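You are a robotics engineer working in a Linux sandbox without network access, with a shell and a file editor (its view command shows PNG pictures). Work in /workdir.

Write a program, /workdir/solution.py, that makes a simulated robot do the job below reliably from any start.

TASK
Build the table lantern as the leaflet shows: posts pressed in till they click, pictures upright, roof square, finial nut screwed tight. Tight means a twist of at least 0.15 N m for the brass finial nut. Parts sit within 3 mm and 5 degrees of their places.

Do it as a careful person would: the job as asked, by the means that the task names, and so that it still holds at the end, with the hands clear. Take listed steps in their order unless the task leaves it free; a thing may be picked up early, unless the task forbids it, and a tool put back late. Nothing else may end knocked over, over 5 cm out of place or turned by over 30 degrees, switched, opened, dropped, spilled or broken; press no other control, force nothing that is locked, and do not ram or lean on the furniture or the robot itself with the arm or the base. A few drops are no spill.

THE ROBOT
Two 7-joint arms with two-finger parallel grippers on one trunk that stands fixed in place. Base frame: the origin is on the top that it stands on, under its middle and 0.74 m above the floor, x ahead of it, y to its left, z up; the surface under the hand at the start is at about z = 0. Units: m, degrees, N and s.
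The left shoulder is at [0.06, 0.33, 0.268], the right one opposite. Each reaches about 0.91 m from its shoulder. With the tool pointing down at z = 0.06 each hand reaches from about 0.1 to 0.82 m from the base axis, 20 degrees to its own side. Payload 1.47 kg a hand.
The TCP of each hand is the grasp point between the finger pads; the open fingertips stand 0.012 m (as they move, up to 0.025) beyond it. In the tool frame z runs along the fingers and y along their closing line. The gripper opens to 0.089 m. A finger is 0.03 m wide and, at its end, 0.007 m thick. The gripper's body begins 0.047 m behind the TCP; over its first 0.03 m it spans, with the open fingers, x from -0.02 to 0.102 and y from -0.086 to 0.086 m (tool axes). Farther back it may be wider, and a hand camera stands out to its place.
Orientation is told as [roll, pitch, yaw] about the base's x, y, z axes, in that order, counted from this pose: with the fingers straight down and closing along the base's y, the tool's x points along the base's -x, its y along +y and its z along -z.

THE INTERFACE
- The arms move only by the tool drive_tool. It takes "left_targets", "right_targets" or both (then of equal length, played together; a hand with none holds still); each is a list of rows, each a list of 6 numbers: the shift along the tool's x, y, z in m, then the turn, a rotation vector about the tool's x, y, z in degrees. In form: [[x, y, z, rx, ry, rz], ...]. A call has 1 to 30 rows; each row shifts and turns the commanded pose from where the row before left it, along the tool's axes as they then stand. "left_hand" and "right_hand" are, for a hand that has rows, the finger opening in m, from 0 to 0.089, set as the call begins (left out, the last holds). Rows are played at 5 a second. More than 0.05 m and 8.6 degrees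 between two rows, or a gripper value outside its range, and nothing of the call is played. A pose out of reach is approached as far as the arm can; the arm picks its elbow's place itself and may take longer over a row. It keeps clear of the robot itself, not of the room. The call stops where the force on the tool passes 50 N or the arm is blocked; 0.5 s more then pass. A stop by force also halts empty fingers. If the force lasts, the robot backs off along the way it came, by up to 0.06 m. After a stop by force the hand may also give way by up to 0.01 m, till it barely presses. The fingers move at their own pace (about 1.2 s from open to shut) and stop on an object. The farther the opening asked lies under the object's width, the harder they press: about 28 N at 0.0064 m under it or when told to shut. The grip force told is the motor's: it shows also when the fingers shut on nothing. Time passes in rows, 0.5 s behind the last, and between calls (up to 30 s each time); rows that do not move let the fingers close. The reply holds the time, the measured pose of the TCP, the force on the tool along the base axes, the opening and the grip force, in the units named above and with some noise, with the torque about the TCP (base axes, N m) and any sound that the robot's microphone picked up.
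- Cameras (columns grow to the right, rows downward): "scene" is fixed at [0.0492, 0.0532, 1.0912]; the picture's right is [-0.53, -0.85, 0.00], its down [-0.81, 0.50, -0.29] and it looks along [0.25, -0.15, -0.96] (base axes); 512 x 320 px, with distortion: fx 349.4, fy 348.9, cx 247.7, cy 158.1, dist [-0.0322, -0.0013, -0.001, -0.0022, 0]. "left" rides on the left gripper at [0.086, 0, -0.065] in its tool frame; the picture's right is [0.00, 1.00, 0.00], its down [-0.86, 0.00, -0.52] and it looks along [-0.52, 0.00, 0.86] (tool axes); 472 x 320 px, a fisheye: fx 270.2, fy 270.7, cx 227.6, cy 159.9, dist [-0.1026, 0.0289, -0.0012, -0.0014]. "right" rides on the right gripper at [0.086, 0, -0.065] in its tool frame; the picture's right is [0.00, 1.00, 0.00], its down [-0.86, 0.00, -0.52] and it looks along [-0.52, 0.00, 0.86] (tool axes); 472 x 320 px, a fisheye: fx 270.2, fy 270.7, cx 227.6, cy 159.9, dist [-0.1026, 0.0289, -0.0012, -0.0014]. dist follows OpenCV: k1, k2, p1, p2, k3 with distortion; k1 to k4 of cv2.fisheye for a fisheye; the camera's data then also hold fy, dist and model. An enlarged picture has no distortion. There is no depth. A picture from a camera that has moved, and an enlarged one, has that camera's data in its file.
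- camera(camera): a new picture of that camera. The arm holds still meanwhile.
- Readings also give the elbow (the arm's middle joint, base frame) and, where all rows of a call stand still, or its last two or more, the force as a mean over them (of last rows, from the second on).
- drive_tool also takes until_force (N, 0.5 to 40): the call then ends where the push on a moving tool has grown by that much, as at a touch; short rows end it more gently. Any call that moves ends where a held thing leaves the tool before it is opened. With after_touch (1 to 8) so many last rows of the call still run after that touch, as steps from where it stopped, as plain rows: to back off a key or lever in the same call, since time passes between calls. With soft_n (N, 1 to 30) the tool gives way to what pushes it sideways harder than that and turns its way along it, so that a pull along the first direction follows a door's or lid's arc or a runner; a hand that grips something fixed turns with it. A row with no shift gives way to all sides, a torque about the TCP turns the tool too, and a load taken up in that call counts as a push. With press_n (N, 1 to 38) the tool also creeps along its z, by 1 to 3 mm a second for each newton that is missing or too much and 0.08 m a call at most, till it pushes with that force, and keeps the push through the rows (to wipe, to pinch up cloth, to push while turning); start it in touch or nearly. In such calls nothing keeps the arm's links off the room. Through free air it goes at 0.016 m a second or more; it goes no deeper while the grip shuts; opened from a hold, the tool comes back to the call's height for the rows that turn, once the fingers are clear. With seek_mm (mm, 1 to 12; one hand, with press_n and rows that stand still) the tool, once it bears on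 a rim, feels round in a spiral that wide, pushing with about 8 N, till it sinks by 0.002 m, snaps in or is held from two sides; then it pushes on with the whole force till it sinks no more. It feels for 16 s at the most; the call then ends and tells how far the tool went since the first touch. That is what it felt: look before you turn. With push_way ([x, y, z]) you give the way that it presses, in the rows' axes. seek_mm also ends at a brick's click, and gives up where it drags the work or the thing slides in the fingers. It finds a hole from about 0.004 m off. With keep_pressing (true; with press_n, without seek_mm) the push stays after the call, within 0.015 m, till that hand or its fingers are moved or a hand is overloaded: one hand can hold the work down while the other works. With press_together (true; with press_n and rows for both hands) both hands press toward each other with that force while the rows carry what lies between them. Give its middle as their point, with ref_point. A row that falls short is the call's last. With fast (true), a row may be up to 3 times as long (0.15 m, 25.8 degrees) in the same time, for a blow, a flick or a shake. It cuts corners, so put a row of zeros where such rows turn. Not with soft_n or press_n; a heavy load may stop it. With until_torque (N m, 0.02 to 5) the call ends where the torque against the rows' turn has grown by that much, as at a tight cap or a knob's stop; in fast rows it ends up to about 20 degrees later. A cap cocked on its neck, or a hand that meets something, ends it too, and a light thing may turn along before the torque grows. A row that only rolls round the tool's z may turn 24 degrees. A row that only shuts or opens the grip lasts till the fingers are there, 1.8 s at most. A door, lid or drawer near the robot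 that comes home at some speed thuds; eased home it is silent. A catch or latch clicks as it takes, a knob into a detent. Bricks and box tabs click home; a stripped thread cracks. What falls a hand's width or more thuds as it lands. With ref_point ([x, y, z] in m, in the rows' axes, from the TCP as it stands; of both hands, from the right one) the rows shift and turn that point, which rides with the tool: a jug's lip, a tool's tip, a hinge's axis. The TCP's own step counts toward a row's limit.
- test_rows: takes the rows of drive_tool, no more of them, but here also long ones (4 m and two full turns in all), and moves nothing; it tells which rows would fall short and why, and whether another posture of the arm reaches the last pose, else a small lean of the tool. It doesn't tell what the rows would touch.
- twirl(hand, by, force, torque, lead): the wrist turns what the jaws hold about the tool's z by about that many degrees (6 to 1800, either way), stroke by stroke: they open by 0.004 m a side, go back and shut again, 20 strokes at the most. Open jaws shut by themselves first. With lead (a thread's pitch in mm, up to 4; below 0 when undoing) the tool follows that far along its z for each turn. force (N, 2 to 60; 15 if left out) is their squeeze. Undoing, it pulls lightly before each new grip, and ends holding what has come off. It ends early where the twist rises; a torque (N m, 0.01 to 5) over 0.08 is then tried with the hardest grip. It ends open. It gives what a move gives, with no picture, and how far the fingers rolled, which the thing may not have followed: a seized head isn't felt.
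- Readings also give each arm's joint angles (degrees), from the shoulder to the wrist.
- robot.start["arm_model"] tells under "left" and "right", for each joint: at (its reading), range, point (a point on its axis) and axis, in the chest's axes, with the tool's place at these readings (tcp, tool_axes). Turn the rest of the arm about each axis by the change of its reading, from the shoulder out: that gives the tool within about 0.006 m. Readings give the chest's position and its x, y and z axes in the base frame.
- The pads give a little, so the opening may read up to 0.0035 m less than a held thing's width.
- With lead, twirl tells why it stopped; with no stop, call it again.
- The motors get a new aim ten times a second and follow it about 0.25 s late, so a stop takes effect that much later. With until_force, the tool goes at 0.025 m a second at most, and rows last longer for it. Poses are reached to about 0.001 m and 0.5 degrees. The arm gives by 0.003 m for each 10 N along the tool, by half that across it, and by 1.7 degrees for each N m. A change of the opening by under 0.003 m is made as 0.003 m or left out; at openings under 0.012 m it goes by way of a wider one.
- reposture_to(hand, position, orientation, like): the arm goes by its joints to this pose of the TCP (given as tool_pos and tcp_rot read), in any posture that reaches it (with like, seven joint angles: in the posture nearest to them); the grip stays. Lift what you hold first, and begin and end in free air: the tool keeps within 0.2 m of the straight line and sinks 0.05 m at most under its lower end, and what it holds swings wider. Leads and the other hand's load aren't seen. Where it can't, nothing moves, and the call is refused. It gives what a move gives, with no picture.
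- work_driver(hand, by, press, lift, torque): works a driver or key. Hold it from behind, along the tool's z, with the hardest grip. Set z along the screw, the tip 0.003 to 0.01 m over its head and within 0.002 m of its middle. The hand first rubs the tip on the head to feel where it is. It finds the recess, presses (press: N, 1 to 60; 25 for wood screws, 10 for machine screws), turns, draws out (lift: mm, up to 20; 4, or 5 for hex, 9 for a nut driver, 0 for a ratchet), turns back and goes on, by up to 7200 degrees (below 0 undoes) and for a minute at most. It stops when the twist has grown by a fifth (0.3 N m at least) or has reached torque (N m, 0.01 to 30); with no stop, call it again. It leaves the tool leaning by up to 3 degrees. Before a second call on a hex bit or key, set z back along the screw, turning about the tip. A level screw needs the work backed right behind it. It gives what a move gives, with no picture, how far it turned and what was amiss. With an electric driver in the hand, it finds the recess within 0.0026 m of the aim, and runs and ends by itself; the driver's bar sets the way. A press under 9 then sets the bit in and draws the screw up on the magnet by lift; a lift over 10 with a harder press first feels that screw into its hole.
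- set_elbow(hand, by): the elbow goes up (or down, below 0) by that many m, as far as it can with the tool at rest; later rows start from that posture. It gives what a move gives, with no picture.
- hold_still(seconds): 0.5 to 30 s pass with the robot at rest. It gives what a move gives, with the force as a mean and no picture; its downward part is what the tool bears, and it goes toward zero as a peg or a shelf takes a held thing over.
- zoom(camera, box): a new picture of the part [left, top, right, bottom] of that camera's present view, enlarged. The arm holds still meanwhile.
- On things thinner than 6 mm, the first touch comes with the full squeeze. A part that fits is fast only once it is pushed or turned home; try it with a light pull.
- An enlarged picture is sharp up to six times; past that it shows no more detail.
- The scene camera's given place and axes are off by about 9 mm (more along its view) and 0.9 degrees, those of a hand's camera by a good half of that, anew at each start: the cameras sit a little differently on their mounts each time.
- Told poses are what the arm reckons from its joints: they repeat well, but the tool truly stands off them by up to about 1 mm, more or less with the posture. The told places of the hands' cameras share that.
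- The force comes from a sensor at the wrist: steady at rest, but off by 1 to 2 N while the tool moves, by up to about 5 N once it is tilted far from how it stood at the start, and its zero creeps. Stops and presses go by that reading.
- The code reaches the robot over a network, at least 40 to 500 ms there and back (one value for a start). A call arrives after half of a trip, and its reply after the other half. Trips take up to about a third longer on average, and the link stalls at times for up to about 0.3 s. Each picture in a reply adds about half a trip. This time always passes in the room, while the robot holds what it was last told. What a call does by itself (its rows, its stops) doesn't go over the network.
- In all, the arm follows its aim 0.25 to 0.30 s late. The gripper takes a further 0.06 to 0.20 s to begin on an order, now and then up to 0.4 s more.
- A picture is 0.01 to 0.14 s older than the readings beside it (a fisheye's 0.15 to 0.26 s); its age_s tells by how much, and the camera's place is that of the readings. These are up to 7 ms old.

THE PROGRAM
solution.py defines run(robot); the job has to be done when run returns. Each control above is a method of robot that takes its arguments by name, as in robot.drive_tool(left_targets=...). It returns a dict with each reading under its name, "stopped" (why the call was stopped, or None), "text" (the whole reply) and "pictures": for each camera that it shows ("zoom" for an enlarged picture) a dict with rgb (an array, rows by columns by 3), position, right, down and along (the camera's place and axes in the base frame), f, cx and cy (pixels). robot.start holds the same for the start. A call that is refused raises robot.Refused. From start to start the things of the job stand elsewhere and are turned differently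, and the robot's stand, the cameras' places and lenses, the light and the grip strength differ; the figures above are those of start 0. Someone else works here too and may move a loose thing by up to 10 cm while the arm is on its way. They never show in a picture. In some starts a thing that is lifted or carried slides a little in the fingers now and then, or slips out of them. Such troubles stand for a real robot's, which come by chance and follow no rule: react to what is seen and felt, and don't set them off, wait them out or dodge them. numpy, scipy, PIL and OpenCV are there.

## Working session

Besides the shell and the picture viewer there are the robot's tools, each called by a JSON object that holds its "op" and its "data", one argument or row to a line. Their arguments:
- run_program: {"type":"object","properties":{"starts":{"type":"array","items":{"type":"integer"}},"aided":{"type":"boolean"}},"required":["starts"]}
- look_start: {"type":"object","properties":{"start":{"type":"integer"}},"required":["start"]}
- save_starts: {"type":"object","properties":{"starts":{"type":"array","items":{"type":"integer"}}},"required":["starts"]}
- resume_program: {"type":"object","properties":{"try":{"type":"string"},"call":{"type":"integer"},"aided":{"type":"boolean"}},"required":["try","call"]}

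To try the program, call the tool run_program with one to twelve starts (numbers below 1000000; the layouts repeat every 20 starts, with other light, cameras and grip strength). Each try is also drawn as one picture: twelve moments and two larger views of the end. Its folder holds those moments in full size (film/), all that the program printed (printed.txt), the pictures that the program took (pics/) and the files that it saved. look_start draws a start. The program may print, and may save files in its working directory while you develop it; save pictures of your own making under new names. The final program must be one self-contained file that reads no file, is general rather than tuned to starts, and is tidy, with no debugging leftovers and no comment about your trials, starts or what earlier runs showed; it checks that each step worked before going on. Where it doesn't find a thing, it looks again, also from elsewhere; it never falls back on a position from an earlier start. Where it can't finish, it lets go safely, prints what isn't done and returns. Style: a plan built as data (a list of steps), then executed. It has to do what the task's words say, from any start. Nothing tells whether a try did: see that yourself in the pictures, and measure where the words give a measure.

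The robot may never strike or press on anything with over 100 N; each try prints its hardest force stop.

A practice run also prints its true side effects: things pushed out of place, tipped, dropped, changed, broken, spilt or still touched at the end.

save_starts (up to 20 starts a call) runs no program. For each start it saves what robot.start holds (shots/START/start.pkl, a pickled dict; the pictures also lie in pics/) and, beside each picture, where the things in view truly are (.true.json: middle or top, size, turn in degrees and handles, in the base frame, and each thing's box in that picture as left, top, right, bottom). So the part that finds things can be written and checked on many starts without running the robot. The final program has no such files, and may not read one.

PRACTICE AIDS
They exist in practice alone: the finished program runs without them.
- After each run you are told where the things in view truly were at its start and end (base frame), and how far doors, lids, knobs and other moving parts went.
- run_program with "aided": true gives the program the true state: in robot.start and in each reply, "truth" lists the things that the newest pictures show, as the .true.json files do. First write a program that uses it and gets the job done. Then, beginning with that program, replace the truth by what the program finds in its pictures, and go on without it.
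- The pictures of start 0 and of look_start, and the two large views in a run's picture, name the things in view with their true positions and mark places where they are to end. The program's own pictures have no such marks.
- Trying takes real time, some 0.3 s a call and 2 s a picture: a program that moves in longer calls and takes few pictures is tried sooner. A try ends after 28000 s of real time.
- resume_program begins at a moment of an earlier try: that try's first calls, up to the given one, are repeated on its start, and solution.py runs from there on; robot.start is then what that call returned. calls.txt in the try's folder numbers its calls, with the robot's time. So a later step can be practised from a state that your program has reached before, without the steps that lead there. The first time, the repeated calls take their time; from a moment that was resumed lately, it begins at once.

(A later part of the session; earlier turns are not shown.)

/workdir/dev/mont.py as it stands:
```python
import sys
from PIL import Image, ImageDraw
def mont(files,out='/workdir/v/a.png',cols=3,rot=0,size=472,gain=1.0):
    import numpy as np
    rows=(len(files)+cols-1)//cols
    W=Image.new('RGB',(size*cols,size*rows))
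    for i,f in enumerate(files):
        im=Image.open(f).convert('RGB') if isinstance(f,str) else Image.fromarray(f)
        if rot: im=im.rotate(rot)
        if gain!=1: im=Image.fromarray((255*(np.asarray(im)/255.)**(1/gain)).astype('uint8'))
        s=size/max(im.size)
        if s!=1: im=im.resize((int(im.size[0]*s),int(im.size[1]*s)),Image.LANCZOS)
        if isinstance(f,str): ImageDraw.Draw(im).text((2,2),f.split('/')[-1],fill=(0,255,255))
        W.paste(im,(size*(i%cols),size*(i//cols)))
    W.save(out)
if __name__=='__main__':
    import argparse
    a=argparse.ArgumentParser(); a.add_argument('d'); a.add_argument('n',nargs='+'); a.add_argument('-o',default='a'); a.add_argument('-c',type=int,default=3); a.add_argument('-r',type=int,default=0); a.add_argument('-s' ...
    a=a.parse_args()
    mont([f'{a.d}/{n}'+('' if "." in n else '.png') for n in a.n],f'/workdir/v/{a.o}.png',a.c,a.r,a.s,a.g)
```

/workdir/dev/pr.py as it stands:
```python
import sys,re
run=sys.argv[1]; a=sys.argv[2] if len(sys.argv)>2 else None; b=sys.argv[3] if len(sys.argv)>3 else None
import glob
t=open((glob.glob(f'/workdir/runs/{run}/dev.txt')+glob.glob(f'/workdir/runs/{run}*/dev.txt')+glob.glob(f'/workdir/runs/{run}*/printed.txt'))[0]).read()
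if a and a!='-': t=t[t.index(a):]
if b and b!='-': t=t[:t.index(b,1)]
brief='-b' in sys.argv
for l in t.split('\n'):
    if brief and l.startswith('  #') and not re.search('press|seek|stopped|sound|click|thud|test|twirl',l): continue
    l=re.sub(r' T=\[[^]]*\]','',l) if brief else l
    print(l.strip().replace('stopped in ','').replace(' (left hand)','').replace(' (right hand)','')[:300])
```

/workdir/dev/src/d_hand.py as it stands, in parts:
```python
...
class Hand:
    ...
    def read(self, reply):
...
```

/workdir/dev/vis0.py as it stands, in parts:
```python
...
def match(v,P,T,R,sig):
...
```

{"op": "run_program", "data": {
  "starts": [1,5,8,14,17,19],
  "aided": true
}}

```text
start 1: the program ran to its end; ended at 600 s after 253 calls; force stops 0; side effects: none; picture: runs/019_start1/film.png
truly, at the start (base frame, m): lantern base middle [0.414, -0.15, 0.015], turned 124.0 degrees; painted panel middle [0.238, -0.329, 0.076], turned -90.0 degrees; painted panel middle [0.282, -0.329, 0.076], turned -90.0 degrees; painted panel middle [0.33, -0.329, 0.076], turned -90.0 degrees; painted panel middle [0.378, -0.329, 0.076], turned -90.0 degrees; brass candle socket middle [0.243, -0.222, 0.017], turned -66.0 degrees; battery candle middle [0.503, 0.024, 0.04], turned -121.0 degrees; lantern top frame middle [0.338, -0.557, 0.036], turned -175.0 degrees; lantern roof middle [0.545, -0.512, 0.022], turned 51.0 degrees; lantern post middle [0.4, 0.19, 0.092], turned -102.0 degrees; lantern post middle [0.39, 0.141, 0.092], turned -102.0 degrees; lantern post middle [0.38, 0.092, 0.092], turned -102.0 degrees; lantern post middle [0.37, 0.043, 0.092], turned -102.0 degrees; brass finial nut middle [0.142, -0.082, 0.015], turned -127.0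 degrees; panel holder middle [0.308, -0.329, 0.015], turned -90.0 degrees; post holder middle [0.385, 0.116, 0.011], turned -102.0 degrees
truly, at the end (base frame, m): lantern base middle [0.414, -0.15, 0.015], turned 124.0 degrees; painted panel middle [0.456, -0.121, 0.1], turned -56.0 degrees; painted panel middle [0.443, -0.191, 0.1], turned 34.0 degrees; painted panel middle [0.387, -0.108, 0.1], turned -146.0 degrees; painted panel middle [0.374, -0.178, 0.1], turned -56.0 degrees; brass candle socket middle [0.414, -0.149, 0.031], turned -95.0 degrees; battery candle middle [0.414, -0.148, 0.059], turned -131.0 degrees; lantern top frame middle [0.414, -0.15, 0.206], turned -145.0 degrees; lantern roof middle [0.415, -0.15, 0.208], turned 125.0 degrees; lantern post middle [0.484, -0.163, 0.1], turned -147.0 degrees; lantern post middle [0.401, -0.219, 0.1], turned -146.0 degrees; lantern post middle [0.345, -0.136, 0.1], turned -56.0 degrees; lantern post middle [0.428, -0.08, 0.1], turned -146.0 degrees; brass finial nut middle [0.414, -0.15, 0.245], turned 177.0 degrees; red tape gun middle [0.284, 0.834, 0.029], turned 10.0 degrees; panel holder middle [0.307, -0.329, 0.015], turned -90.0 degrees
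The lantern is built.
cpu 30

start 5: the program ran to its end; ended at 646 s after 254 calls; force stops 0; side effects: none; picture: runs/019_start5/film.png
truly, at the start (base frame, m): lantern base middle [0.257, -0.114, 0.015], turned -179.0 degrees; painted panel middle [0.359, -0.289, 0.076], turned -83.0 degrees; painted panel middle [0.403, -0.284, 0.076], turned -83.0 degrees; painted panel middle [0.45, -0.278, 0.076], turned -83.0 degrees; painted panel middle [0.498, -0.271, 0.076], turned -83.0 degrees; brass candle socket middle [0.459, -0.013, 0.017], turned 112.0 degrees; battery candle middle [0.351, 0.303, 0.04], turned 64.0 degrees; lantern top frame middle [0.178, -0.466, 0.036], turned 4.0 degrees; lantern roof middle [0.437, -0.54, 0.022], turned 134.0 degrees; lantern post middle [0.281, 0.155, 0.092], turned -56.0 degrees; lantern post middle [0.309, 0.114, 0.092], turned -56.0 degrees; lantern post middle [0.337, 0.072, 0.092], turned -56.0 degrees; lantern post middle [0.365, 0.031, 0.092], turned -56.0 degrees; brass finial nut middle [0.452, 0.214, 0.015], turned -115.0 degrees; panel holder middle [0.429, -0.28, 0.015], turned -83.0 degrees; post holder middle [0.323, 0.093, 0.011], turned -56.0 degrees
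truly, at the end (base frame, m): lantern base middle [0.257, -0.114, 0.015], turned -179.0 degrees; painted panel middle [0.307, -0.113, 0.1], turned -89.0 degrees; painted panel middle [0.256, -0.065, 0.1], turned 1.0 degrees; painted panel middle [0.207, -0.115, 0.1], turned -89.0 degrees; painted panel middle [0.258, -0.164, 0.1], turned 1.0 degrees; brass candle socket middle [0.256, -0.114, 0.031], turned 98.0 degrees; battery candle middle [0.255, -0.114, 0.059], turned 5.0 degrees; lantern top frame middle [0.257, -0.114, 0.206], turned 91.0 degrees; lantern roof middle [0.258, -0.115, 0.208], turned -179.0 degrees; lantern post middle [0.208, -0.165, 0.1], turned 1.0 degrees; lantern post middle [0.206, -0.065, 0.1], turned -89.0 degrees; lantern post middle [0.306, -0.064, 0.1], turned -89.0 degrees; lantern post middle [0.308, -0.164, 0.1], turned -89.0 degrees; brass finial nut middle [0.257, -0.114, 0.245], turned -177.0 degrees; red tape gun middle [0.284, 0.884, 0.029], turned 10.0 degrees
The lantern is built.
cpu 30

start 8: the program ran to its end; ended at 614 s after 418 calls; force stops 0; side effects: none; picture: runs/019_start8/film.png
truly, at the start (base frame, m): lantern base middle [0.324, -0.195, 0.015], turned -75.0 degrees; painted panel middle [0.251, -0.398, 0.076], turned -88.0 degrees; painted panel middle [0.295, -0.396, 0.076], turned -88.0 degrees; painted panel middle [0.343, -0.395, 0.076], turned -88.0 degrees; painted panel middle [0.391, -0.393, 0.076], turned -88.0 degrees; brass candle socket middle [0.117, -0.054, 0.017], turned -178.0 degrees; battery candle middle [0.2, 0.004, 0.04], turned -14.0 degrees; lantern top frame middle [0.073, -0.477, 0.036], turned -179.0 degrees; lantern roof middle [0.445, -0.587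, 0.022], turned -135.0 degrees; lantern post middle [0.387, 0.128, 0.092], turned -110.0 degrees; lantern post middle [0.37, 0.081, 0.092], turned -110.0 degrees; lantern post middle [0.352, 0.034, 0.092], turned -110.0 degrees; lantern post middle [0.335, -0.013, 0.092], turned -110.0 degrees; brass finial nut middle [0.142, -0.111, 0.015], turned 130.0 degrees; post holder middle [0.361, 0.057, 0.011], turned -110.0 degrees; panel holder middle [0.321, -0.396, 0.015], turned -88.0 degrees
truly, at the end (base frame, m): lantern base middle [0.325, -0.195, 0.015], turned -75.0 degrees; painted panel middle [0.243, -0.399, 0.076], turned -87.0 degrees; painted panel middle [0.29, -0.397, 0.076], turned -87.0 degrees; painted panel middle [0.342, -0.36, 0.074], turned -80.0 degrees; painted panel middle [0.386, -0.393, 0.076], turned -87.0 degrees; brass candle socket middle [0.325, -0.195, 0.031], turned 123.0 degrees; battery candle middle [0.324, -0.194, 0.059], turned -59.0 degrees; lantern top frame middle [0.073, -0.477, 0.036], turned -179.0 degrees; lantern roof middle [0.445, -0.587, 0.022], turned -135.0 degrees; lantern post middle [0.386, -0.23, 0.1], turned -164.0 degrees; lantern post middle [0.289, -0.256, 0.1], turned -164.0 degrees; lantern post middle [0.263, -0.16, 0.1], turned -74.0 degrees; lantern post middle [0.36, -0.134, 0.1], turned -164.0 degrees; brass finial nut middle [0.142, -0.111, 0.015], turned 130.0 degrees; panel holder middle [0.317, -0.396, 0.015], turned -87.0 degrees; red tape gun middle [0.184, 0.784, 0.029], turned 10.0 degrees
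panel 1: the panel 1 does not go in
panel 1: the panel 1 does not go in
panel 1: the panel 1 does not go in
panel 1: the panel 1 does not go in
panel 1: the panel 1 does not go in
Stopped, as the panel 1 does not go in. Not done: panel 1, panel 2, panel 3, panel 4, top frame, roof, finial nut.
cpu 26

start 14: the program ran to its end; ended at 646 s after 256 calls; force stops 0; side effects: none; picture: runs/019_start14/film.png
truly, at the start (base frame, m): lantern base middle [0.452, -0.005, 0.015], turned 178.0 degrees; painted panel middle [0.284, -0.16, 0.076], turned -109.0 degrees; painted panel middle [0.325, -0.174, 0.076], turned -109.0 degrees; painted panel middle [0.371, -0.19, 0.076], turned -109.0 degrees; painted panel middle [0.416, -0.206, 0.076], turned -109.0 degrees; brass candle socket middle [0.28, -0.045, 0.017], turned 81.0 degrees; battery candle middle [0.479, 0.198, 0.04], turned 132.0 degrees; lantern top frame middle [0.21, -0.386, 0.036], turned -109.0 degrees; lantern roof middle [0.584, -0.395, 0.022], turned 124.0 degrees; lantern post middle [0.33, 0.284, 0.092], turned -93.0 degrees; lantern post middle [0.327, 0.234, 0.092], turned -93.0 degrees; lantern post middle [0.324, 0.185, 0.092], turned -93.0 degrees; lantern post middle [0.321, 0.135, 0.092], turned -93.0 degrees; brass finial nut middle [0.298, 0.372, 0.015], turned -176.0 degrees; panel holder middle [0.35, -0.183, 0.015], turned -109.0 degrees; leaflet middle [0.654, 0.0, 0.133], turned -90.0 degrees
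truly, at the end (base frame, m): lantern base middle [0.453, -0.005, 0.015], turned 178.0 degrees; painted panel middle [0.503, -0.006, 0.1], turned -92.0 degrees; painted panel middle [0.455, 0.045, 0.1], turned 178.0 degrees; painted panel middle [0.403, -0.004, 0.1], turned -92.0 degrees; painted panel middle [0.451, -0.056, 0.1], turned 178.0 degrees; brass candle socket middle [0.452, -0.005, 0.031], turned 64.0 degrees; battery candle middle [0.453, -0.006, 0.059], turned 116.0 degrees; lantern top frame middle [0.452, -0.005, 0.206], turned -1.0 degrees; lantern roof middle [0.451, -0.005, 0.208], turned 180.0 degrees; lantern post middle [0.404, 0.046, 0.1], turned -92.0 degrees; lantern post middle [0.504, 0.044, 0.1], turned -1.0 degrees; lantern post middle [0.501, -0.056, 0.1], turned -91.0 degrees; lantern post middle [0.401, -0.054, 0.1], turned -92.0 degrees; brass finial nut middle [0.452, -0.005, 0.245], turned 104.0 degrees
The lantern is built.
cpu 32

start 17: the program ran to its end; ended at 274 s after 136 calls; force stops 0; side effects: none; picture: runs/019_start17/film.png
truly, at the start (base frame, m): lantern base middle [0.242, -0.244, 0.015], turned 180.0 degrees; painted panel middle [0.28, -0.39, 0.076], turned -90.0 degrees; painted panel middle [0.324, -0.39, 0.076], turned -90.0 degrees; painted panel middle [0.372, -0.39, 0.076], turned -90.0 degrees; painted panel middle [0.42, -0.39, 0.076], turned -90.0 degrees; brass candle socket middle [0.292, -0.079, 0.017], turned 23.0 degrees; battery candle middle [0.262, 0.013, 0.04], turned -139.0 degrees; lantern top frame middle [0.123, -0.484, 0.036], turned -62.0 degrees; lantern roof middle [0.432, -0.632, 0.022], turned 143.0 degrees; lantern post middle [0.454, 0.077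, 0.092], turned -84.0 degrees; lantern post middle [0.46, 0.027, 0.092], turned -84.0 degrees; lantern post middle [0.465, -0.023, 0.092], turned -84.0 degrees; lantern post middle [0.471, -0.072, 0.092], turned -84.0 degrees; brass finial nut middle [0.406, -0.174, 0.015], turned 116.0 degrees; post holder middle [0.462, 0.002, 0.011], turned -84.0 degrees; leaflet middle [0.631, -0.184, 0.133], turned -89.0 degrees
truly, at the end (base frame, m): lantern base middle [0.242, -0.244, 0.015], turned 180.0 degrees; painted panel middle [0.28, -0.39, 0.076], turned -90.0 degrees; painted panel middle [0.324, -0.39, 0.076], turned -90.0 degrees; painted panel middle [0.372, -0.39, 0.076], turned -90.0 degrees; painted panel middle [0.42, -0.39, 0.076], turned -90.0 degrees; brass candle socket middle [0.241, -0.244, 0.031], turned -52.0 degrees; battery candle middle [0.242, -0.244, 0.059], turned -169.0 degrees; lantern top frame middle [0.123, -0.484, 0.036], turned -62.0 degrees; lantern roof middle [0.432, -0.632, 0.022], turned 143.0 degrees; lantern post middle [0.453, 0.076, 0.092], turned -85.0 degrees; lantern post middle [0.192, -0.194, 0.1], turned -90.0 degrees; lantern post middle [0.292, -0.194, 0.1], turned -90.0 degrees; lantern post middle [0.291, -0.294, 0.1], turned -90.0 degrees; brass finial nut middle [0.406, -0.174, 0.015], turned 116.0 degrees; red tape gun middle [0.284, 0.784, 0.029], turned 10.0 degrees; panel holder middle [0.35, -0.39, 0.015], turned -90.0 degrees
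post 4: the right hand did not get where it was sent
post 4: the right hand did not get where it was sent
post 4: the right hand did not get where it was sent
post 4: the right hand did not get where it was sent
post 4: the right hand did not get where it was sent
Stopped, as the right hand did not get where it was sent. Not done: post 4, panel 1, panel 2, panel 3, panel 4, top frame, roof, finial nut.
cpu 22

start 19: the program ran to its end; ended at 622 s after 252 calls; force stops 0; side effects: none; picture: runs/019_start19/film.png
truly, at the start (base frame, m): lantern base middle [0.361, -0.116, 0.015], turned -21.0 degrees; painted panel middle [0.2, -0.326, 0.076], turned -89.0 degrees; painted panel middle [0.244, -0.325, 0.076], turned -89.0 degrees; painted panel middle [0.292, -0.325, 0.076], turned -89.0 degrees; painted panel middle [0.34, -0.324, 0.076], turned -89.0 degrees; brass candle socket middle [0.152, -0.045, 0.017], turned 165.0 degrees; battery candle middle [0.298, 0.156, 0.04], turned -105.0 degrees; lantern top frame middle [0.214, -0.532, 0.036], turned 96.0 degrees; lantern roof middle [0.519, -0.391, 0.022], turned 95.0 degrees; lantern post middle [0.425, 0.226, 0.092], turned -92.0 degrees; lantern post middle [0.423, 0.176, 0.092], turned -92.0 degrees; lantern post middle [0.421, 0.126, 0.092], turned -92.0 degrees; lantern post middle [0.419, 0.076, 0.092], turned -92.0 degrees; brass finial nut middle [0.328, 0.09, 0.015], turned 175.0 degrees; post holder middle [0.422, 0.151, 0.011], turned -92.0 degrees; leaflet middle [0.614, -0.04, 0.133], turned -85.0 degrees
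truly, at the end (base frame, m): lantern base middle [0.361, -0.116, 0.015], turned -21.0 degrees; painted panel middle [0.378, -0.069, 0.1], turned -21.0 degrees; painted panel middle [0.408, -0.133, 0.1], turned -111.0 degrees; painted panel middle [0.315, -0.098, 0.1], turned -111.0 degrees; painted panel middle [0.343, -0.163, 0.1], turned -21.0 degrees; brass candle socket middle [0.361, -0.115, 0.031], turned 54.0 degrees; battery candle middle [0.361, -0.115, 0.059], turned -126.0 degrees; lantern top frame middle [0.361, -0.116, 0.206], turned 160.0 degrees; lantern roof middle [0.36, -0.116, 0.208], turned 160.0 degrees; lantern post middle [0.39, -0.18, 0.1], turned -111.0 degrees; lantern post middle [0.426, -0.087, 0.1], turned -21.0 degrees; lantern post middle [0.297, -0.145, 0.1], turned -21.0 degrees; lantern post middle [0.332, -0.051, 0.1], turned -111.0 degrees; brass finial nut middle [0.361, -0.116, 0.245], turned 138.0 degrees; panel holder middle [0.268, -0.325, 0.015], turned -90.0 degrees; red tape gun middle [0.284, 0.884, 0.029], turned 10.0 degrees
The lantern is built.
cpu 30
```

```bash
cd /workdir; python3 dev/pr.py 019_start8 "STEP panel 1" | head -48 | cut -c1-230; python3 dev/pr.py 019_start8 "STEP panel 1" | grep -v "^#\|touch" | cut -c1-200
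```

```text
STEP panel 1
#133 265s drive r2 right_hand=0.024 p=[390.0,-228.0,249.0] r=[0.3,0.3,-163.8] F=[0.0,0.2,-0.2] T=[-0.03,0.02,0.01] o=23.9 g=0.2 J=[-28,-33,38,137,21,71,-18]
chose right [342.2 -394.0 133.0 | [-0.4 -0. ] yaw 93.0] polar [  0.29 254.24] room 10.5
#135 269s drive r17 right_hand=0.024 p=[343.7,-393.2,220.2] r=[-0.6,0.0,93.1] F=[0.4,0.5,-0.2] T=[-0.09,0.06,0.0] o=23.9 g=0.1 J=[-58,-47,38,149,28,73,48]
fit 136 PANEL [334.0 -381.8 6.1 | [-2.5 -0. ] yaw -87.3] d=[-12.7  -1.4  -0. ] [-2.9 -0.  -0.3] score 0.70 n 71
#137 271s drive r3  p=[340.9,-380.6,179.4] r=[2.3,0.2,92.6] F=[-0.1,0.4,-0.2] T=[-0.06,0.0,0.0] o=23.9 g=0.0 J=[-58,-45,44,152,30,68,50]
#138 274s drive r3 until_force=6 p=[341.5,-381.1,133.1] r=[2.2,0.2,92.6] F=[0.3,0.1,-0.1] T=[-0.03,0.05,0.0] o=23.9 g=0.0 J=[-58,-40,49,157,33,59,51]
#139 275s drive r2 right_hand=0.0 p=[342.6,-380.9,133.5] r=[1.6,0.3,92.6] F=[2.7,0.3,0.0] T=[0.02,-0.31,-0.05] o=3.7 g=25.2 J=[-58,-40,48,158,34,58,50]
#140 277s drive r4  p=[341.3,-381.3,162.8] r=[2.3,0.2,92.5] F=[0.2,0.4,-0.6] T=[-0.06,0.04,-0.01] o=3.7 g=25.9 J=[-58,-44,46,154,32,65,50]
#141 282s drive r23  p=[309.4,-147.7,345.5] r=[0.0,-0.1,-163.7] F=[0.3,0.3,-0.5] T=[-0.04,0.06,0.0] o=3.7 g=25.1 J=[-20,-45,36,126,25,93,-8]
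fit 142 PANE [313.1 -146.5 195.3 | [0.  1.6] yaw -163.7] d=[ -0.   -0.1 -14.6] [0.  1.7 0. ] score 0.82 n 67
in hand moved [ 3.7  0.  22.6] [ 0.  0. -0.]
fit 143 BASE+SOCK+CAND+POST [324.8 -194.8 0.0 | [0. 0.] yaw 16.1] d=[1.8 0.5 0. ] [0.  0.  0.1] score 0.82 n 251
#144 284s drive r1  p=[307.0,-148.2,339.8] r=[0.0,-0.1,-163.9] F=[0.2,0.3,-0.5] T=[-0.05,0.05,-0.01] o=3.7 g=25.4 J=[-20,-46,36,127,25,92,-8]
#145 286s drive r30 until_force=4 p=[308.0,-148.2,310.3] r=[0.0,0.0,-163.9] F=[0.1,0.2,0.5] T=[-0.03,0.04,0.0] o=3.7 g=25.1 J=[-19,-46,37,132,26,88,-8] row 8: FORCE
touch [0.9 -0.6 130.1 | [0. 0.] yaw -0.0]
#146 287s drive r28 until_force=9 p=[307.3,-147.6,310.2] r=[0.2,0.3,-164.0] F=[-0.1,0.0,0.6] T=[-0.04,0.05,-0.01] o=3.7 g=25.1 J=[-18,-47,37,132,26,88,-8] row 3: FORCE
touch [1.2 -0.4 130.0 | [-0.2 -0.3] yaw -0.1]
#147 288s drive r2  p=[308.4,-148.1,313.2] r=[-0.1,-0.2,-164.0] F=[0.2,0.5,-0.4] T=[-0.07,0.02,-0.01] o=3.7 g=25.4 J=[-19,-46,37,132,26,88,-8]
#148 290s drive r29 until_force=4 p=[308.6,-148.1,310.1] r=[-0.1,-0.1,-164.0] F=[0.0,0.3,0.9] T=[-0.07,0.05,0.0] o=3.7 g=25.3 J=[-18,-46,37,132,26,88,-8] row 3: FORCE
touch [1.3 -0.4 129.9 | [0.1 0.1] yaw -0.1]
#149 291s drive r28 until_force=9 p=[308.7,-147.9,310.0] r=[-0.1,-0.1,-164.0] F=[0.3,0.1,0.2] T=[-0.04,0.06,0.0] o=3.7 g=25.4 J=[-18,-46,37,132,26,88,-8] row 3: FORCE
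touch [1.4 -0.2 129.8 | [0.1 0.1] yaw -0.1]
#150 292s drive r2  p=[306.1,-147.3,313.2] r=[-0.1,-0.1,-164.0] F=[0.3,0.2,-0.5] T=[-0.04,0.07,-0.01] o=3.7 g=25.5 J=[-18,-46,37,132,26,88,-7]
#151 293s drive r29 until_force=4 p=[306.4,-147.4,310.2] r=[-0.1,-0.1,-164.0] F=[0.1,0.3,0.2] T=[-0.05,0.03,-0.01] o=3.7 g=24.8 J=[-18,-46,37,132,26,88,-7] row 3: FORCE
touch [-0.7 0.9 130.0 | [0.1 0.1] yaw -0.1]
#152 294s drive r28 until_force=9 p=[306.7,-147.2,310.0] r=[-0.1,-0.2,-164.0] F=[-0.1,0.3,0.8] T=[-0.12,0.06,-0.01] o=3.7 g=25.2 J=[-18,-46,37,132,26,88,-7] row 3: FORCE
touch [-0.6 1.0 129.8 | [0.1 0.2] yaw -0.1]
#153 295s drive r2  p=[307.3,-149.1,313.2] r=[-0.1,-0.2,-164.0] F=[0.5,0.5,-0.5] T=[-0.08,0.09,-0.01] o=3.7 g=25.5 J=[-18,-46,36,132,25,88,-7]
#154 297s drive r29 until_force=4 p=[307.9,-149.0,310.1] r=[-0.1,-0.2,-164.0] F=[-0.1,0.2,0.3] T=[-0.07,0.06,-0.01] o=3.7 g=25.3 J=[-17,-46,37,132,25,88,-7] row 3: FORCE
touch [0.1 -1.1 129.9 | [0.1 0.2] yaw -0.1]
#155 298s drive r28 until_force=9 p=[307.9,-148.9,310.1] r=[-0.1,-0.2,-164.0] F=[-0.4,0.2,1.1] T=[-0.11,0.03,-0.02] o=3.7 g=25.3 J=[-17,-46,37,132,25,88,-7] row 3: FORCE
touch [0.1 -1.0 129.9 | [0.1 0.2] yaw -0.1]
#156 299s drive r2  p=[307.5,-147.1,312.4] r=[-0.1,-0.1,-164.0] F=[0.4,0.3,-0.5] T=[-0.05,0.09,0.0] o=3.7 g=25.2 J=[-17,-46,37,132,25,88,-7]
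#157 300s drive r29 until_force=4 p=[307.6,-147.4,309.9] r=[-0.1,-0.2,-164.0] F=[-0.3,0.3,0.3] T=[-0.08,0.01,0.0] o=3.7 g=24.7 J=[-17,-46,37,132,25,87,-7] row 3: FORCE
touch [0.2 0.5 129.7 | [0.1 0.2] yaw -0.1]
#158 301s drive r28 until_force=9 p=[307.7,-147.3,309.9] r=[-0.1,-0.1,-164.0] F=[-0.1,0.0,0.9] T=[-0.06,0.03,-0.01] o=3.7 g=25.2 J=[-17,-45,37,132,25,87,-7] row 3: FORCE
touch [0.6 0.6 129.7 | [0.1 0.1] yaw -0.1]
#159 302s drive r2  p=[306.2,-147.9,312.6] r=[-0.1,-0.1,-164.0] F=[0.3,0.3,-0.5] T=[-0.04,0.08,0.0] o=3.7 g=24.9 J=[-17,-46,36,132,25,88,-7]
#160 303s drive r29 until_force=4 p=[306.1,-148.1,309.7] r=[-0.1,-0.2,-164.0] F=[-0.2,0.2,0.5] T=[-0.04,0.05,0.0] o=3.7 g=25.0 J=[-16,-46,36,133,25,87,-7] row 3: FORCE
touch [-1.4 0.3 129.5 | [0.1 0.2] yaw -0.1]
#161 305s drive r28 until_force=9 p=[306.1,-147.9,309.4] r=[0.0,0.0,-164.0] F=[-0.2,0.2,0.5] T=[-0.07,0.07,-0.01] o=3.7 g=25.7 J=[-16,-46,36,133,25,87,-6] row 3: FORCE
touch [-0.8 0.2 129.2 | [0. 0.] yaw -0.1]
#162 306s drive r2  p=[309.6,-147.8,312.1] r=[0.0,0.0,-164.0] F=[0.2,0.5,-0.5] T=[-0.07,0.04,0.0] o=3.7 g=25.2 J=[-16,-45,36,132,25,87,-6]
#163 307s drive r28 until_force=4 p=[309.9,-147.6,309.4] r=[0.0,0.1,-164.0] F=[-0.2,0.1,0.8] T=[-0.04,0.03,0.0] o=3.7 g=25.4 J=[-16,-45,36,132,25,87,-6] row 3: FORCE
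touch [3.2 -0.6 129.2 | [-0.  -0.1] yaw -0.1]
#164 308s drive r28 until_force=9 p=[310.0,-147.4,309.4] r=[0.0,0.0,-164.0] F=[-0.3,0.2,0.4] T=[-0.06,-0.01,0.0] o=3.7 g=25.1 J=[-16,-45,36,132,25,87,-6] row 3: FORCE
touch [3.1 -0.4 129.2 | [0. 0.] yaw -0.1]
STEP panel 1
chose right [342.2 -394.0 133.0 | [-0.4 -0. ] yaw 93.0] polar [  0.29 254.24] room 10.5
fit 136 PANEL [334.0 -381.8 6.1 | [-2.5 -0. ] yaw -87.3] d=[-12.7  -1.4  -0. ] [-2.9 -0.  -0.3] score 0.70 n 71
fit 142 PANE [313.1 -146.5 195.3 | [0.  1.6] yaw -163.7] d=[ -0.   -0.1 -14.6] [0.  1.7 0. ] score 0.82 n 67
in hand moved [ 3.7  0.  22.6] [ 0.  0. -0.]
fit 143 BASE+SOCK+CAND+POST [324.8 -194.8 0.0 | [0. 0.] yaw 16.1] d=[1.8 0.5 0. ] [0.  0.  0.1] score 0.82 n 251
panel 1: the panel 1 does not go in
=== state r188 at call 188
fit 191 PANE [314.0 -145.6 225.0 | [-0.   1.8] yaw -163.8] d=[ 0.3 -0.1 15.5] [ 0.  2. -0.] score 0.81 n 69
in hand moved [ 4.   0.  -7.6] [ 0.  0. -0.]
fit 192 BASE+SOCK+CAND+POST [324.8 -195.0 0.0 | [0. 0.] yaw 15.9] d=[-0.1 -0.2  0. ] [ 0.   0.  -0.2] score 0.81 n 253
panel 1: the panel 1 does not go in
=== state r237 at call 237
fit 240 PANE [316.1 -145.2 230.5 | [0.1 2.3] yaw -164.3] d=[ 0.6 -0.6 20.7] [-0.   2.3  0. ] score 0.90 n 68
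in hand moved [  4.5   0.  -12.8] [ 0.   2.3 -0. ]
fit 241 BASE+SOCK+CAND+POST [324.9 -194.9 0.0 | [0. 0.] yaw 15.8] d=[0.1 0.1 0. ] [ 0.   0.  -0.1] score 0.81 n 253
panel 1: the panel 1 does not go in
=== state r286 at call 286
fit 289 PANE [317.0 -144.5 224.6 | [0.  2.7] yaw -164.5] d=[ 0.5 -0.6 11.8] [0.  0.6 0. ] score 0.97 n 68
in hand moved [ 0.7  0.  -3.9] [-0.  0. -0.]
fit 290 BASE+SOCK+CAND+POST [325.0 -194.9 0.0 | [0. 0.] yaw 15.7] d=[ 0.1 -0.   0. ] [ 0.   0.  -0.1] score 0.77 n 252
panel 1: the panel 1 does not go in
=== state r335 at call 335
fit 338 PANE [319.1 -144.0 224.3 | [0.1 4.2] yaw -164.4] d=[ 0.4 -0.6 10.8] [0.  1.7 0. ] score 0.78 n 68
in hand moved [ 3.2  0.  -2.9] [-0.  0. -0.]
fit 339 BASE+SOCK+CAND+POST [325.2 -194.8 0.0 | [0. 0.] yaw 15.6] d=[0.2 0.1 0. ] [ 0.   0.  -0.1] score 0.82 n 249
panel 1: the panel 1 does not go in
Stopped, as the panel 1 does not go in. Not done: panel 1, panel 2, panel 3, panel 4, top frame, roof, finial nut.
cpu 26
Traceback (most recent call last):
  File "/workdir/dev/pr.py", line 11, in <module>
    print(l.strip().replace('stopped in ','').replace(' (left hand)','').replace(' (right hand)','')[:300])
    ~~~~~^^^^^^^^^^^^^^^^^^^^^^^^^^^^^^^^^^^^^^^^^^^^^^^^^^^^^^^^^^^^^^^^^^^^^^^^^^^^^^^^^^^^^^^^^^^^^^^^^^
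BrokenPipeError: [Errno 32] Broken pipe
```

```bash
cd /workdir; python3 dev/pr.py 019_start17 "STEP post 4" | head -24 | cut -c1-420
```

```text
STEP post 4
chose right [454.0 75.5 142.0 | [0. 0.] yaw -83.5] polar [  0.57 129.36] room 96.3
#117 235s drive r13 right_hand=0.04 p=[454.2,75.3,250.5] r=[0.1,0.1,-83.7] F=[-0.4,-0.1,0.0] T=[0.02,-0.06,0.0] o=40.0 g=0.1 J=[170,-48,-96,87,-48,87,-22]
fit 118 POST [453.2 76.8 8.0 | [0. 0.] yaw -84.7] d=[-1.4 -0.6  0. ] [ 0.   0.  -1.2] score 0.89 n 107
#119 237s drive r3  p=[453.6,76.4,209.7] r=[0.1,0.0,-84.5] F=[-0.4,-0.9,0.0] T=[0.14,-0.05,0.01] o=40.0 g=0.1 J=[170,-50,-98,92,-50,82,-19]
#120 240s drive r4 until_force=6 p=[454.0,76.6,142.3] r=[0.1,0.0,-84.5] F=[-0.4,-0.8,0.4] T=[0.12,-0.06,0.0] o=40.0 g=0.0 J=[170,-54,-103,97,-54,75,-17]
#121 242s drive r2 right_hand=0.0 p=[454.0,76.6,142.2] r=[0.1,0.0,-85.0] F=[-0.5,-0.9,0.4] T=[0.14,-0.06,-0.01] o=17.9 g=27.4 J=[170,-54,-103,97,-54,75,-16]
#122 243s drive r4  p=[453.5,76.6,172.4] r=[0.1,0.0,-85.0] F=[-0.3,-0.9,-0.4] T=[0.14,-0.03,-0.02] o=17.9 g=27.6 J=[170,-52,-101,95,-52,78,-18]
#123 245s drive r30  p=[454.3,76.2,326.2] r=[0.1,0.0,-85.0] F=[-0.3,-0.5,-0.2] T=[0.09,-0.04,-0.01] o=17.9 g=28.5 J=[176,-45,-94,75,-46,98,-23] right hand out of reach,approached as far as the arm can: row 6 (row 6: joint 1 at its end (1 is at the shoulder); short by 0.021 m and 0.0 degrees)
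post 4: the right hand did not get where it was sent
=== state r123 at call 123
#124 248s hold_ r0 seconds=1.5 p=[454.3,76.2,326.0] r=[0.1,0.0,-85.0] F=[-0.4,-0.8,-0.1] T=[0.13,-0.05,0.0] o=17.9 g=28.0 J=[176,-45,-94,75,-46,98,-23]
#125 248s drive r22  p=[455.0,74.5,330.5] r=[0.2,0.0,-85.0] F=[-0.5,-0.6,-0.6] T=[0.1,-0.06,-0.01] o=17.9 g=27.9 J=[176,-45,-94,74,-46,98,-24] right hand out of reach,approached as far as the arm can: row 1 (row 1: joint 1 at its end (1 is at the shoulder); short by 0.017 m and 0.0 degrees)
post 4: the right hand did not get where it was sent
=== state r125 at call 125
#126 251s hold_ r0 seconds=1.5 p=[455.0,74.5,330.4] r=[0.1,0.0,-85.0] F=[-0.4,-0.7,-0.5] T=[0.12,-0.05,-0.01] o=17.9 g=28.4 J=[176,-45,-94,74,-46,98,-24]
#127 252s drive r22  p=[456.2,74.1,333.6] r=[0.4,0.4,-85.5] F=[-0.1,-0.3,-0.1] T=[0.06,-0.02,-0.01] o=17.9 g=27.9 J=[175,-45,-94,74,-45,98,-23] right hand out of reach,approached as far as the arm can: row 1 (row 1: joint 1 at its end (1 is at the shoulder); short by 0.013 m and 0.0 degrees)
post 4: the right hand did not get where it was sent
=== state r127 at call 127
#128 254s hold_ r0 seconds=1.5 p=[456.3,74.1,333.5] r=[0.4,0.4,-85.5] F=[0.0,-0.6,-0.2] T=[0.09,0.0,-0.01] o=17.9 g=28.2 J=[175,-45,-94,74,-45,98,-23]
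#129 255s drive r30  p=[457.0,73.6,337.4] r=[0.4,0.4,-85.5] F=[0.1,-0.6,-0.7] T=[0.09,0.02,-0.01] o=17.9 g=28.3 J=[176,-44,-94,73,-45,99,-24] right hand out of reach,approached as far as the arm can: row 1 (row 1: joint 1 at its end (1 is at the shoulder); short by 0.01 m and 0.0 degrees)
post 4: the right hand did not get where it was sent
=== state r129 at call 129
#130 257s hold_ r0 seconds=1.5 p=[457.0,73.6,337.5] r=[0.4,0.4,-85.5] F=[0.2,-0.5,-0.6] T=[0.07,0.02,-0.01] o=17.9 g=27.6 J=[176,-44,-94,73,-45,99,-24]
```

```bash
cd /workdir; python3 dev/mont.py runs/019_start8/fits 136.jpg 142.jpg 191.jpg 289.jpg -c 2 -s 700; for s in 1 5 8 14 17 19; do echo "== $s"; grep -A2 "^STEP" runs/019_start$s/dev.txt | grep -o "^STEP.*\|chose [a-z]*" | tr '\n' ' ' | sed 's/STEP //g; s/chose //g'; echo; grep "_hand=0.0 " runs/019_start$s/dev.txt | sed -E 's/.* ([lr])2 .*J=\[([-0-9]+),[-0-9]+,([-0-9]+),.*/\1\2\/\3/' | tr '\n' ' '; echo; grep -c repos runs/019_start$s/dev.txt; done
```

```text
== 1
socket candle right post 1 right post 2 right post 3 right post 4 right panel 1 right panel 2 right panel 3 right panel 4 right top frame right roof right finial nut right 
r25/9 r24/17 r25/26 r28/28 r34/25 r39/24 r11/-12 r-20/20 r-15/18 r13/-15 r-6/-33 r-8/-13 r45/34 
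1
== 5
socket candle post 1 post 2 right post 3 right post 4 right panel 1 right panel 2 right panel 3 right panel 4 right top frame right roof right finial nut 
r49/-11 l15/-11 r56/-6 r60/-4 r60/1 r65/1 r32/-24 r28/-21 r27/-19 r23/-15 r-31/-11 r-16/-12 l17/0 
0
== 8
socket candle right post 1 right post 2 right post 3 right post 4 right panel 1 right 
r17/73 r-10/80 r-8/57 r-8/60 r1/57 r8/56 r-58/48 
1
== 14
socket candle post 1 left post 2 left post 3 left post 4 left panel 1 panel 2 right panel 3 right panel 4 right top frame right roof right finial nut left 
r-22/72 l-11/28 l-13/24 l-4/41 l-5/34 l-11/31 r-22/48 r-29/49 r-4/41 r-8/42 r-40/27 r-31/25 l-33/31 
0
== 17
socket candle right post 1 right post 2 right post 3 right post 4 right 
r30/18 r167/-109 r139/-92 r149/-94 r159/-98 r170/-103 
0
== 19
socket candle right post 1 right post 2 right post 3 post 4 left panel 1 panel 2 right panel 3 right panel 4 right top frame right roof right finial nut right 
r51/24 r38/28 r27/24 r30/26 l-24/40 l-24/47 r-1/3 r-6/8 r-5/8 r-4/8 r-42/-14 r-27/20 r18/41 
1
```

View /workdir/v/a.png

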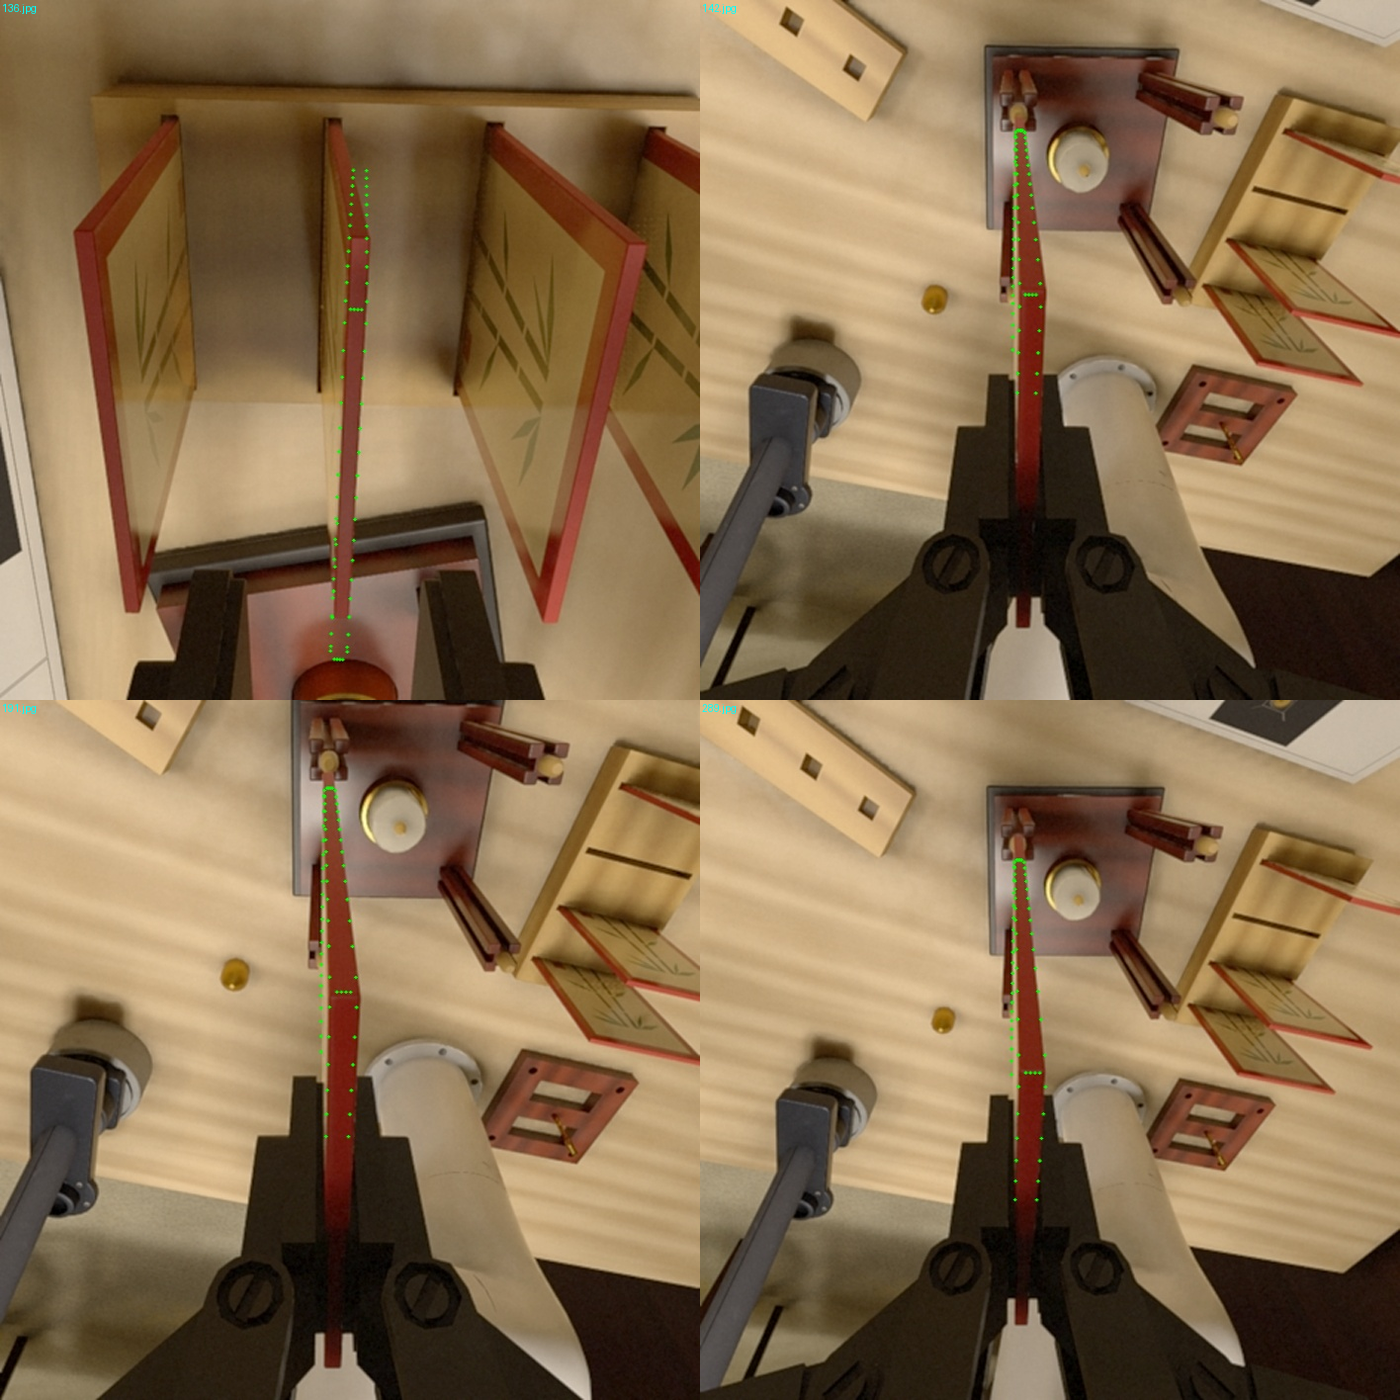

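```bash
cd /workdir; cat > dev/stats.py <<'E'
import sys,re,glob
for pat in sys.argv[1:]:
  for f in sorted(glob.glob(f'/workdir/runs/{pat}/dev.txt'),key=lambda f:(f.split('/')[-2][:3],int(f.split('start')[1].split('/')[0]))):
    t=open(f).read(); print('==',f.split('/')[-2])
    for blk in t.split('STEP ')[1:]:
        name=blk.split('\n')[0]; out=[]
        body=blk[blk.index('chose'):] if 'chose' in blk else blk
        taps=0
        for l in body.split('\n'):
            m=re.match(r'\s+fit \d+ (\S+) .*d=\[(.*?)\] \[(.*?)\] score (\S+) n (\d+)',l)
            if 'touch [' in l: taps+=1; last=l.split()[3] if l.split()[1]!='[' else l.split()[4]; continue
            if taps and not l.startswith('  #'): out.append(f'taps{taps}>{last}'); taps=0
            if m: out.append(f"{'L' if m[1].startswith('BASE') else ''}{float(m[4])*100:.0f}"+(f"({max(abs(float(v)) for v in m[2].split()[:2]):.0f})" if max(abs(float(v)) for v in m[2].split()[:2])>2.5 else ''))
            elif 'in hand moved' in l:
                v=[float(x) for x in re.findall(r'-?\d+\.\d*',l)]
                if max(map(abs,v))>1.2: out.append(f'SL{v[0],v[2],v[4],v[5]}'.replace(' ',''))
            elif 'chose' in l: out.append(l.split()[1][0])
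            elif l and not l.startswith((' ','=','cpu','CAL')): out.append('!'+l[-30:])
        print(f'{name[:9]:9}',' '.join(out))
E
python3 dev/stats.py '019_start1' 019_start5 019_start14 019_start19 019_start17
```

```text
== 019_start1
socket    r 86 85 L94 taps1>0.6 86
candle    r 78 82 SL(-0.7,1.3,0.0,0.0) L86 taps1>-0.1 83
post 1    r 86 98 SL(0.0,2.0,0.0,-0.0) L72 taps2>-16.0 79
post 2    r 82 80 SL(0.0,2.4,0.0,-0.0) L82 taps2>-16.6 79
post 3    r 82 72 SL(-1.6,0.4,0.0,-0.0) L77 taps2>-14.7 79
post 4    r 86 88 SL(0.8,2.7,0.0,-0.0) L67 taps2>-15.8 80
panel 1   r 91 80 SL(0.1,5.8,0.0,-0.0) L85 taps1>1.0 97
panel 2   r 92 96 L80 taps1>-1.8 100
panel 3   r 80 96 L88 taps1>0.0 97
panel 4   r 84 96 L80 taps1>-1.0 93
top frame r 90 95 SL(0.4,3.9,-0.0,0.1) L80 taps1>0.2 98
roof      r 91 97 L88 taps3>-0.6 89
finial nu r 71 82 L83 taps3>6.3 73 !The lantern is built.
== 019_start5
socket    r 77 86 L97 taps1>0.7 70
candle    l 89 89 L92 taps1>-0.1 75
post 1    r 81 84 L78 taps2>-0.9 82
post 2    r 85 84 SL(0.8,-1.3,0.0,0.0) L79 taps2>1.2 85
post 3    r 84 68 L72 taps2>-1.1 83
post 4    r 77 92 L80 taps2>-0.1 79
panel 1   r 86 96 L88 taps1>-0.0 100
panel 2   r 73 94 L83 taps1>0.2 95
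panel 3   r 84 96 L82 taps1>0.2 98
panel 4   r 74 96 L86 taps1>-0.6 98
top frame r 95 97 L81 taps1>-0.2 96
roof      r 95 95 L96 taps1>0.2 84
finial nu l 82 75 L88 taps4>6.7 76 !The lantern is built.
== 019_start14
socket    r 60 92 SL(0.8,-1.5,0.0,0.0) L96 taps1>1.1 51
candle    l 93 83 SL(-0.8,1.4,-0.0,0.0) L94 taps1>-0.5 90
post 1    l 81 96 L93 taps3>-13.3 82
post 2    l 78 90 L89 taps2>-13.8 89
post 3    l 82 81 L85 taps3>-13.8 82
post 4    l 79 88 SL(-1.8,1.1,0.0,0.0) L87 taps2>-14.6 85
panel 1   r 91 89 SL(0.4,1.4,-0.0,0.0) L78 taps1>-1.6 97
panel 2   r 100 73 SL(-3.2,19.3,0.0,0.0) L81 taps6>-5.8 78
panel 3   r 97 89 L83 taps1>-1.5 83
panel 4   r 93 83 SL(-2.5,14.6,0.0,-0.0) L72 taps2>-8.4 98
top frame r 82 99 L74 taps1>0.8 92
roof      r 64 89 L93 taps1>1.1 63
finial nu l 83 78 L91 taps1>6.4 80 !The lantern is built.
== 019_start19
socket    r 94 97 L98 taps1>0.8 92
candle    r 86 83 SL(-0.8,1.4,0.0,0.0) L94 taps1>-0.5 81
post 1    r 88 70 L95 taps2>-0.0 85
post 2    r 85 78 L94 taps2>0.1 84
post 3    l 79 82 L87 taps2>0.2 87
post 4    l 79 89 L80 taps3>-0.7 84
panel 1   r 86 94 L85 taps1>0.7 98
panel 2   r 86 96 L84 taps1>0.2 100
panel 3   r 70 97 L84 taps1>-0.2 100
panel 4   r 76(3) 100 L80 taps1>-0.9 98
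top frame r 91 95 L78 taps1>0.1 95
roof      r 89 96 L88 taps2>0.1 85
finial nu r 81 73 L83 taps1>6.7 78 !The lantern is built.
== 019_start17
socket    r 86 83 L98 taps1>1.1 77
candle    r 80 85 L84 taps1>0.0 90
post 1    r 86 77 L89 taps2>-14.5 85
post 2    r 85 56 L84 taps2>-14.5 86
post 3    r 89 75 L75 taps2>-13.4 88
post 4    r 89 ! did not get where it was sent ! did not get where it was sent ! did not get where it was sent ! did not get where it was sent ! did not get where it was sent !, top frame, roof, finial nut. taps1>0.3
```

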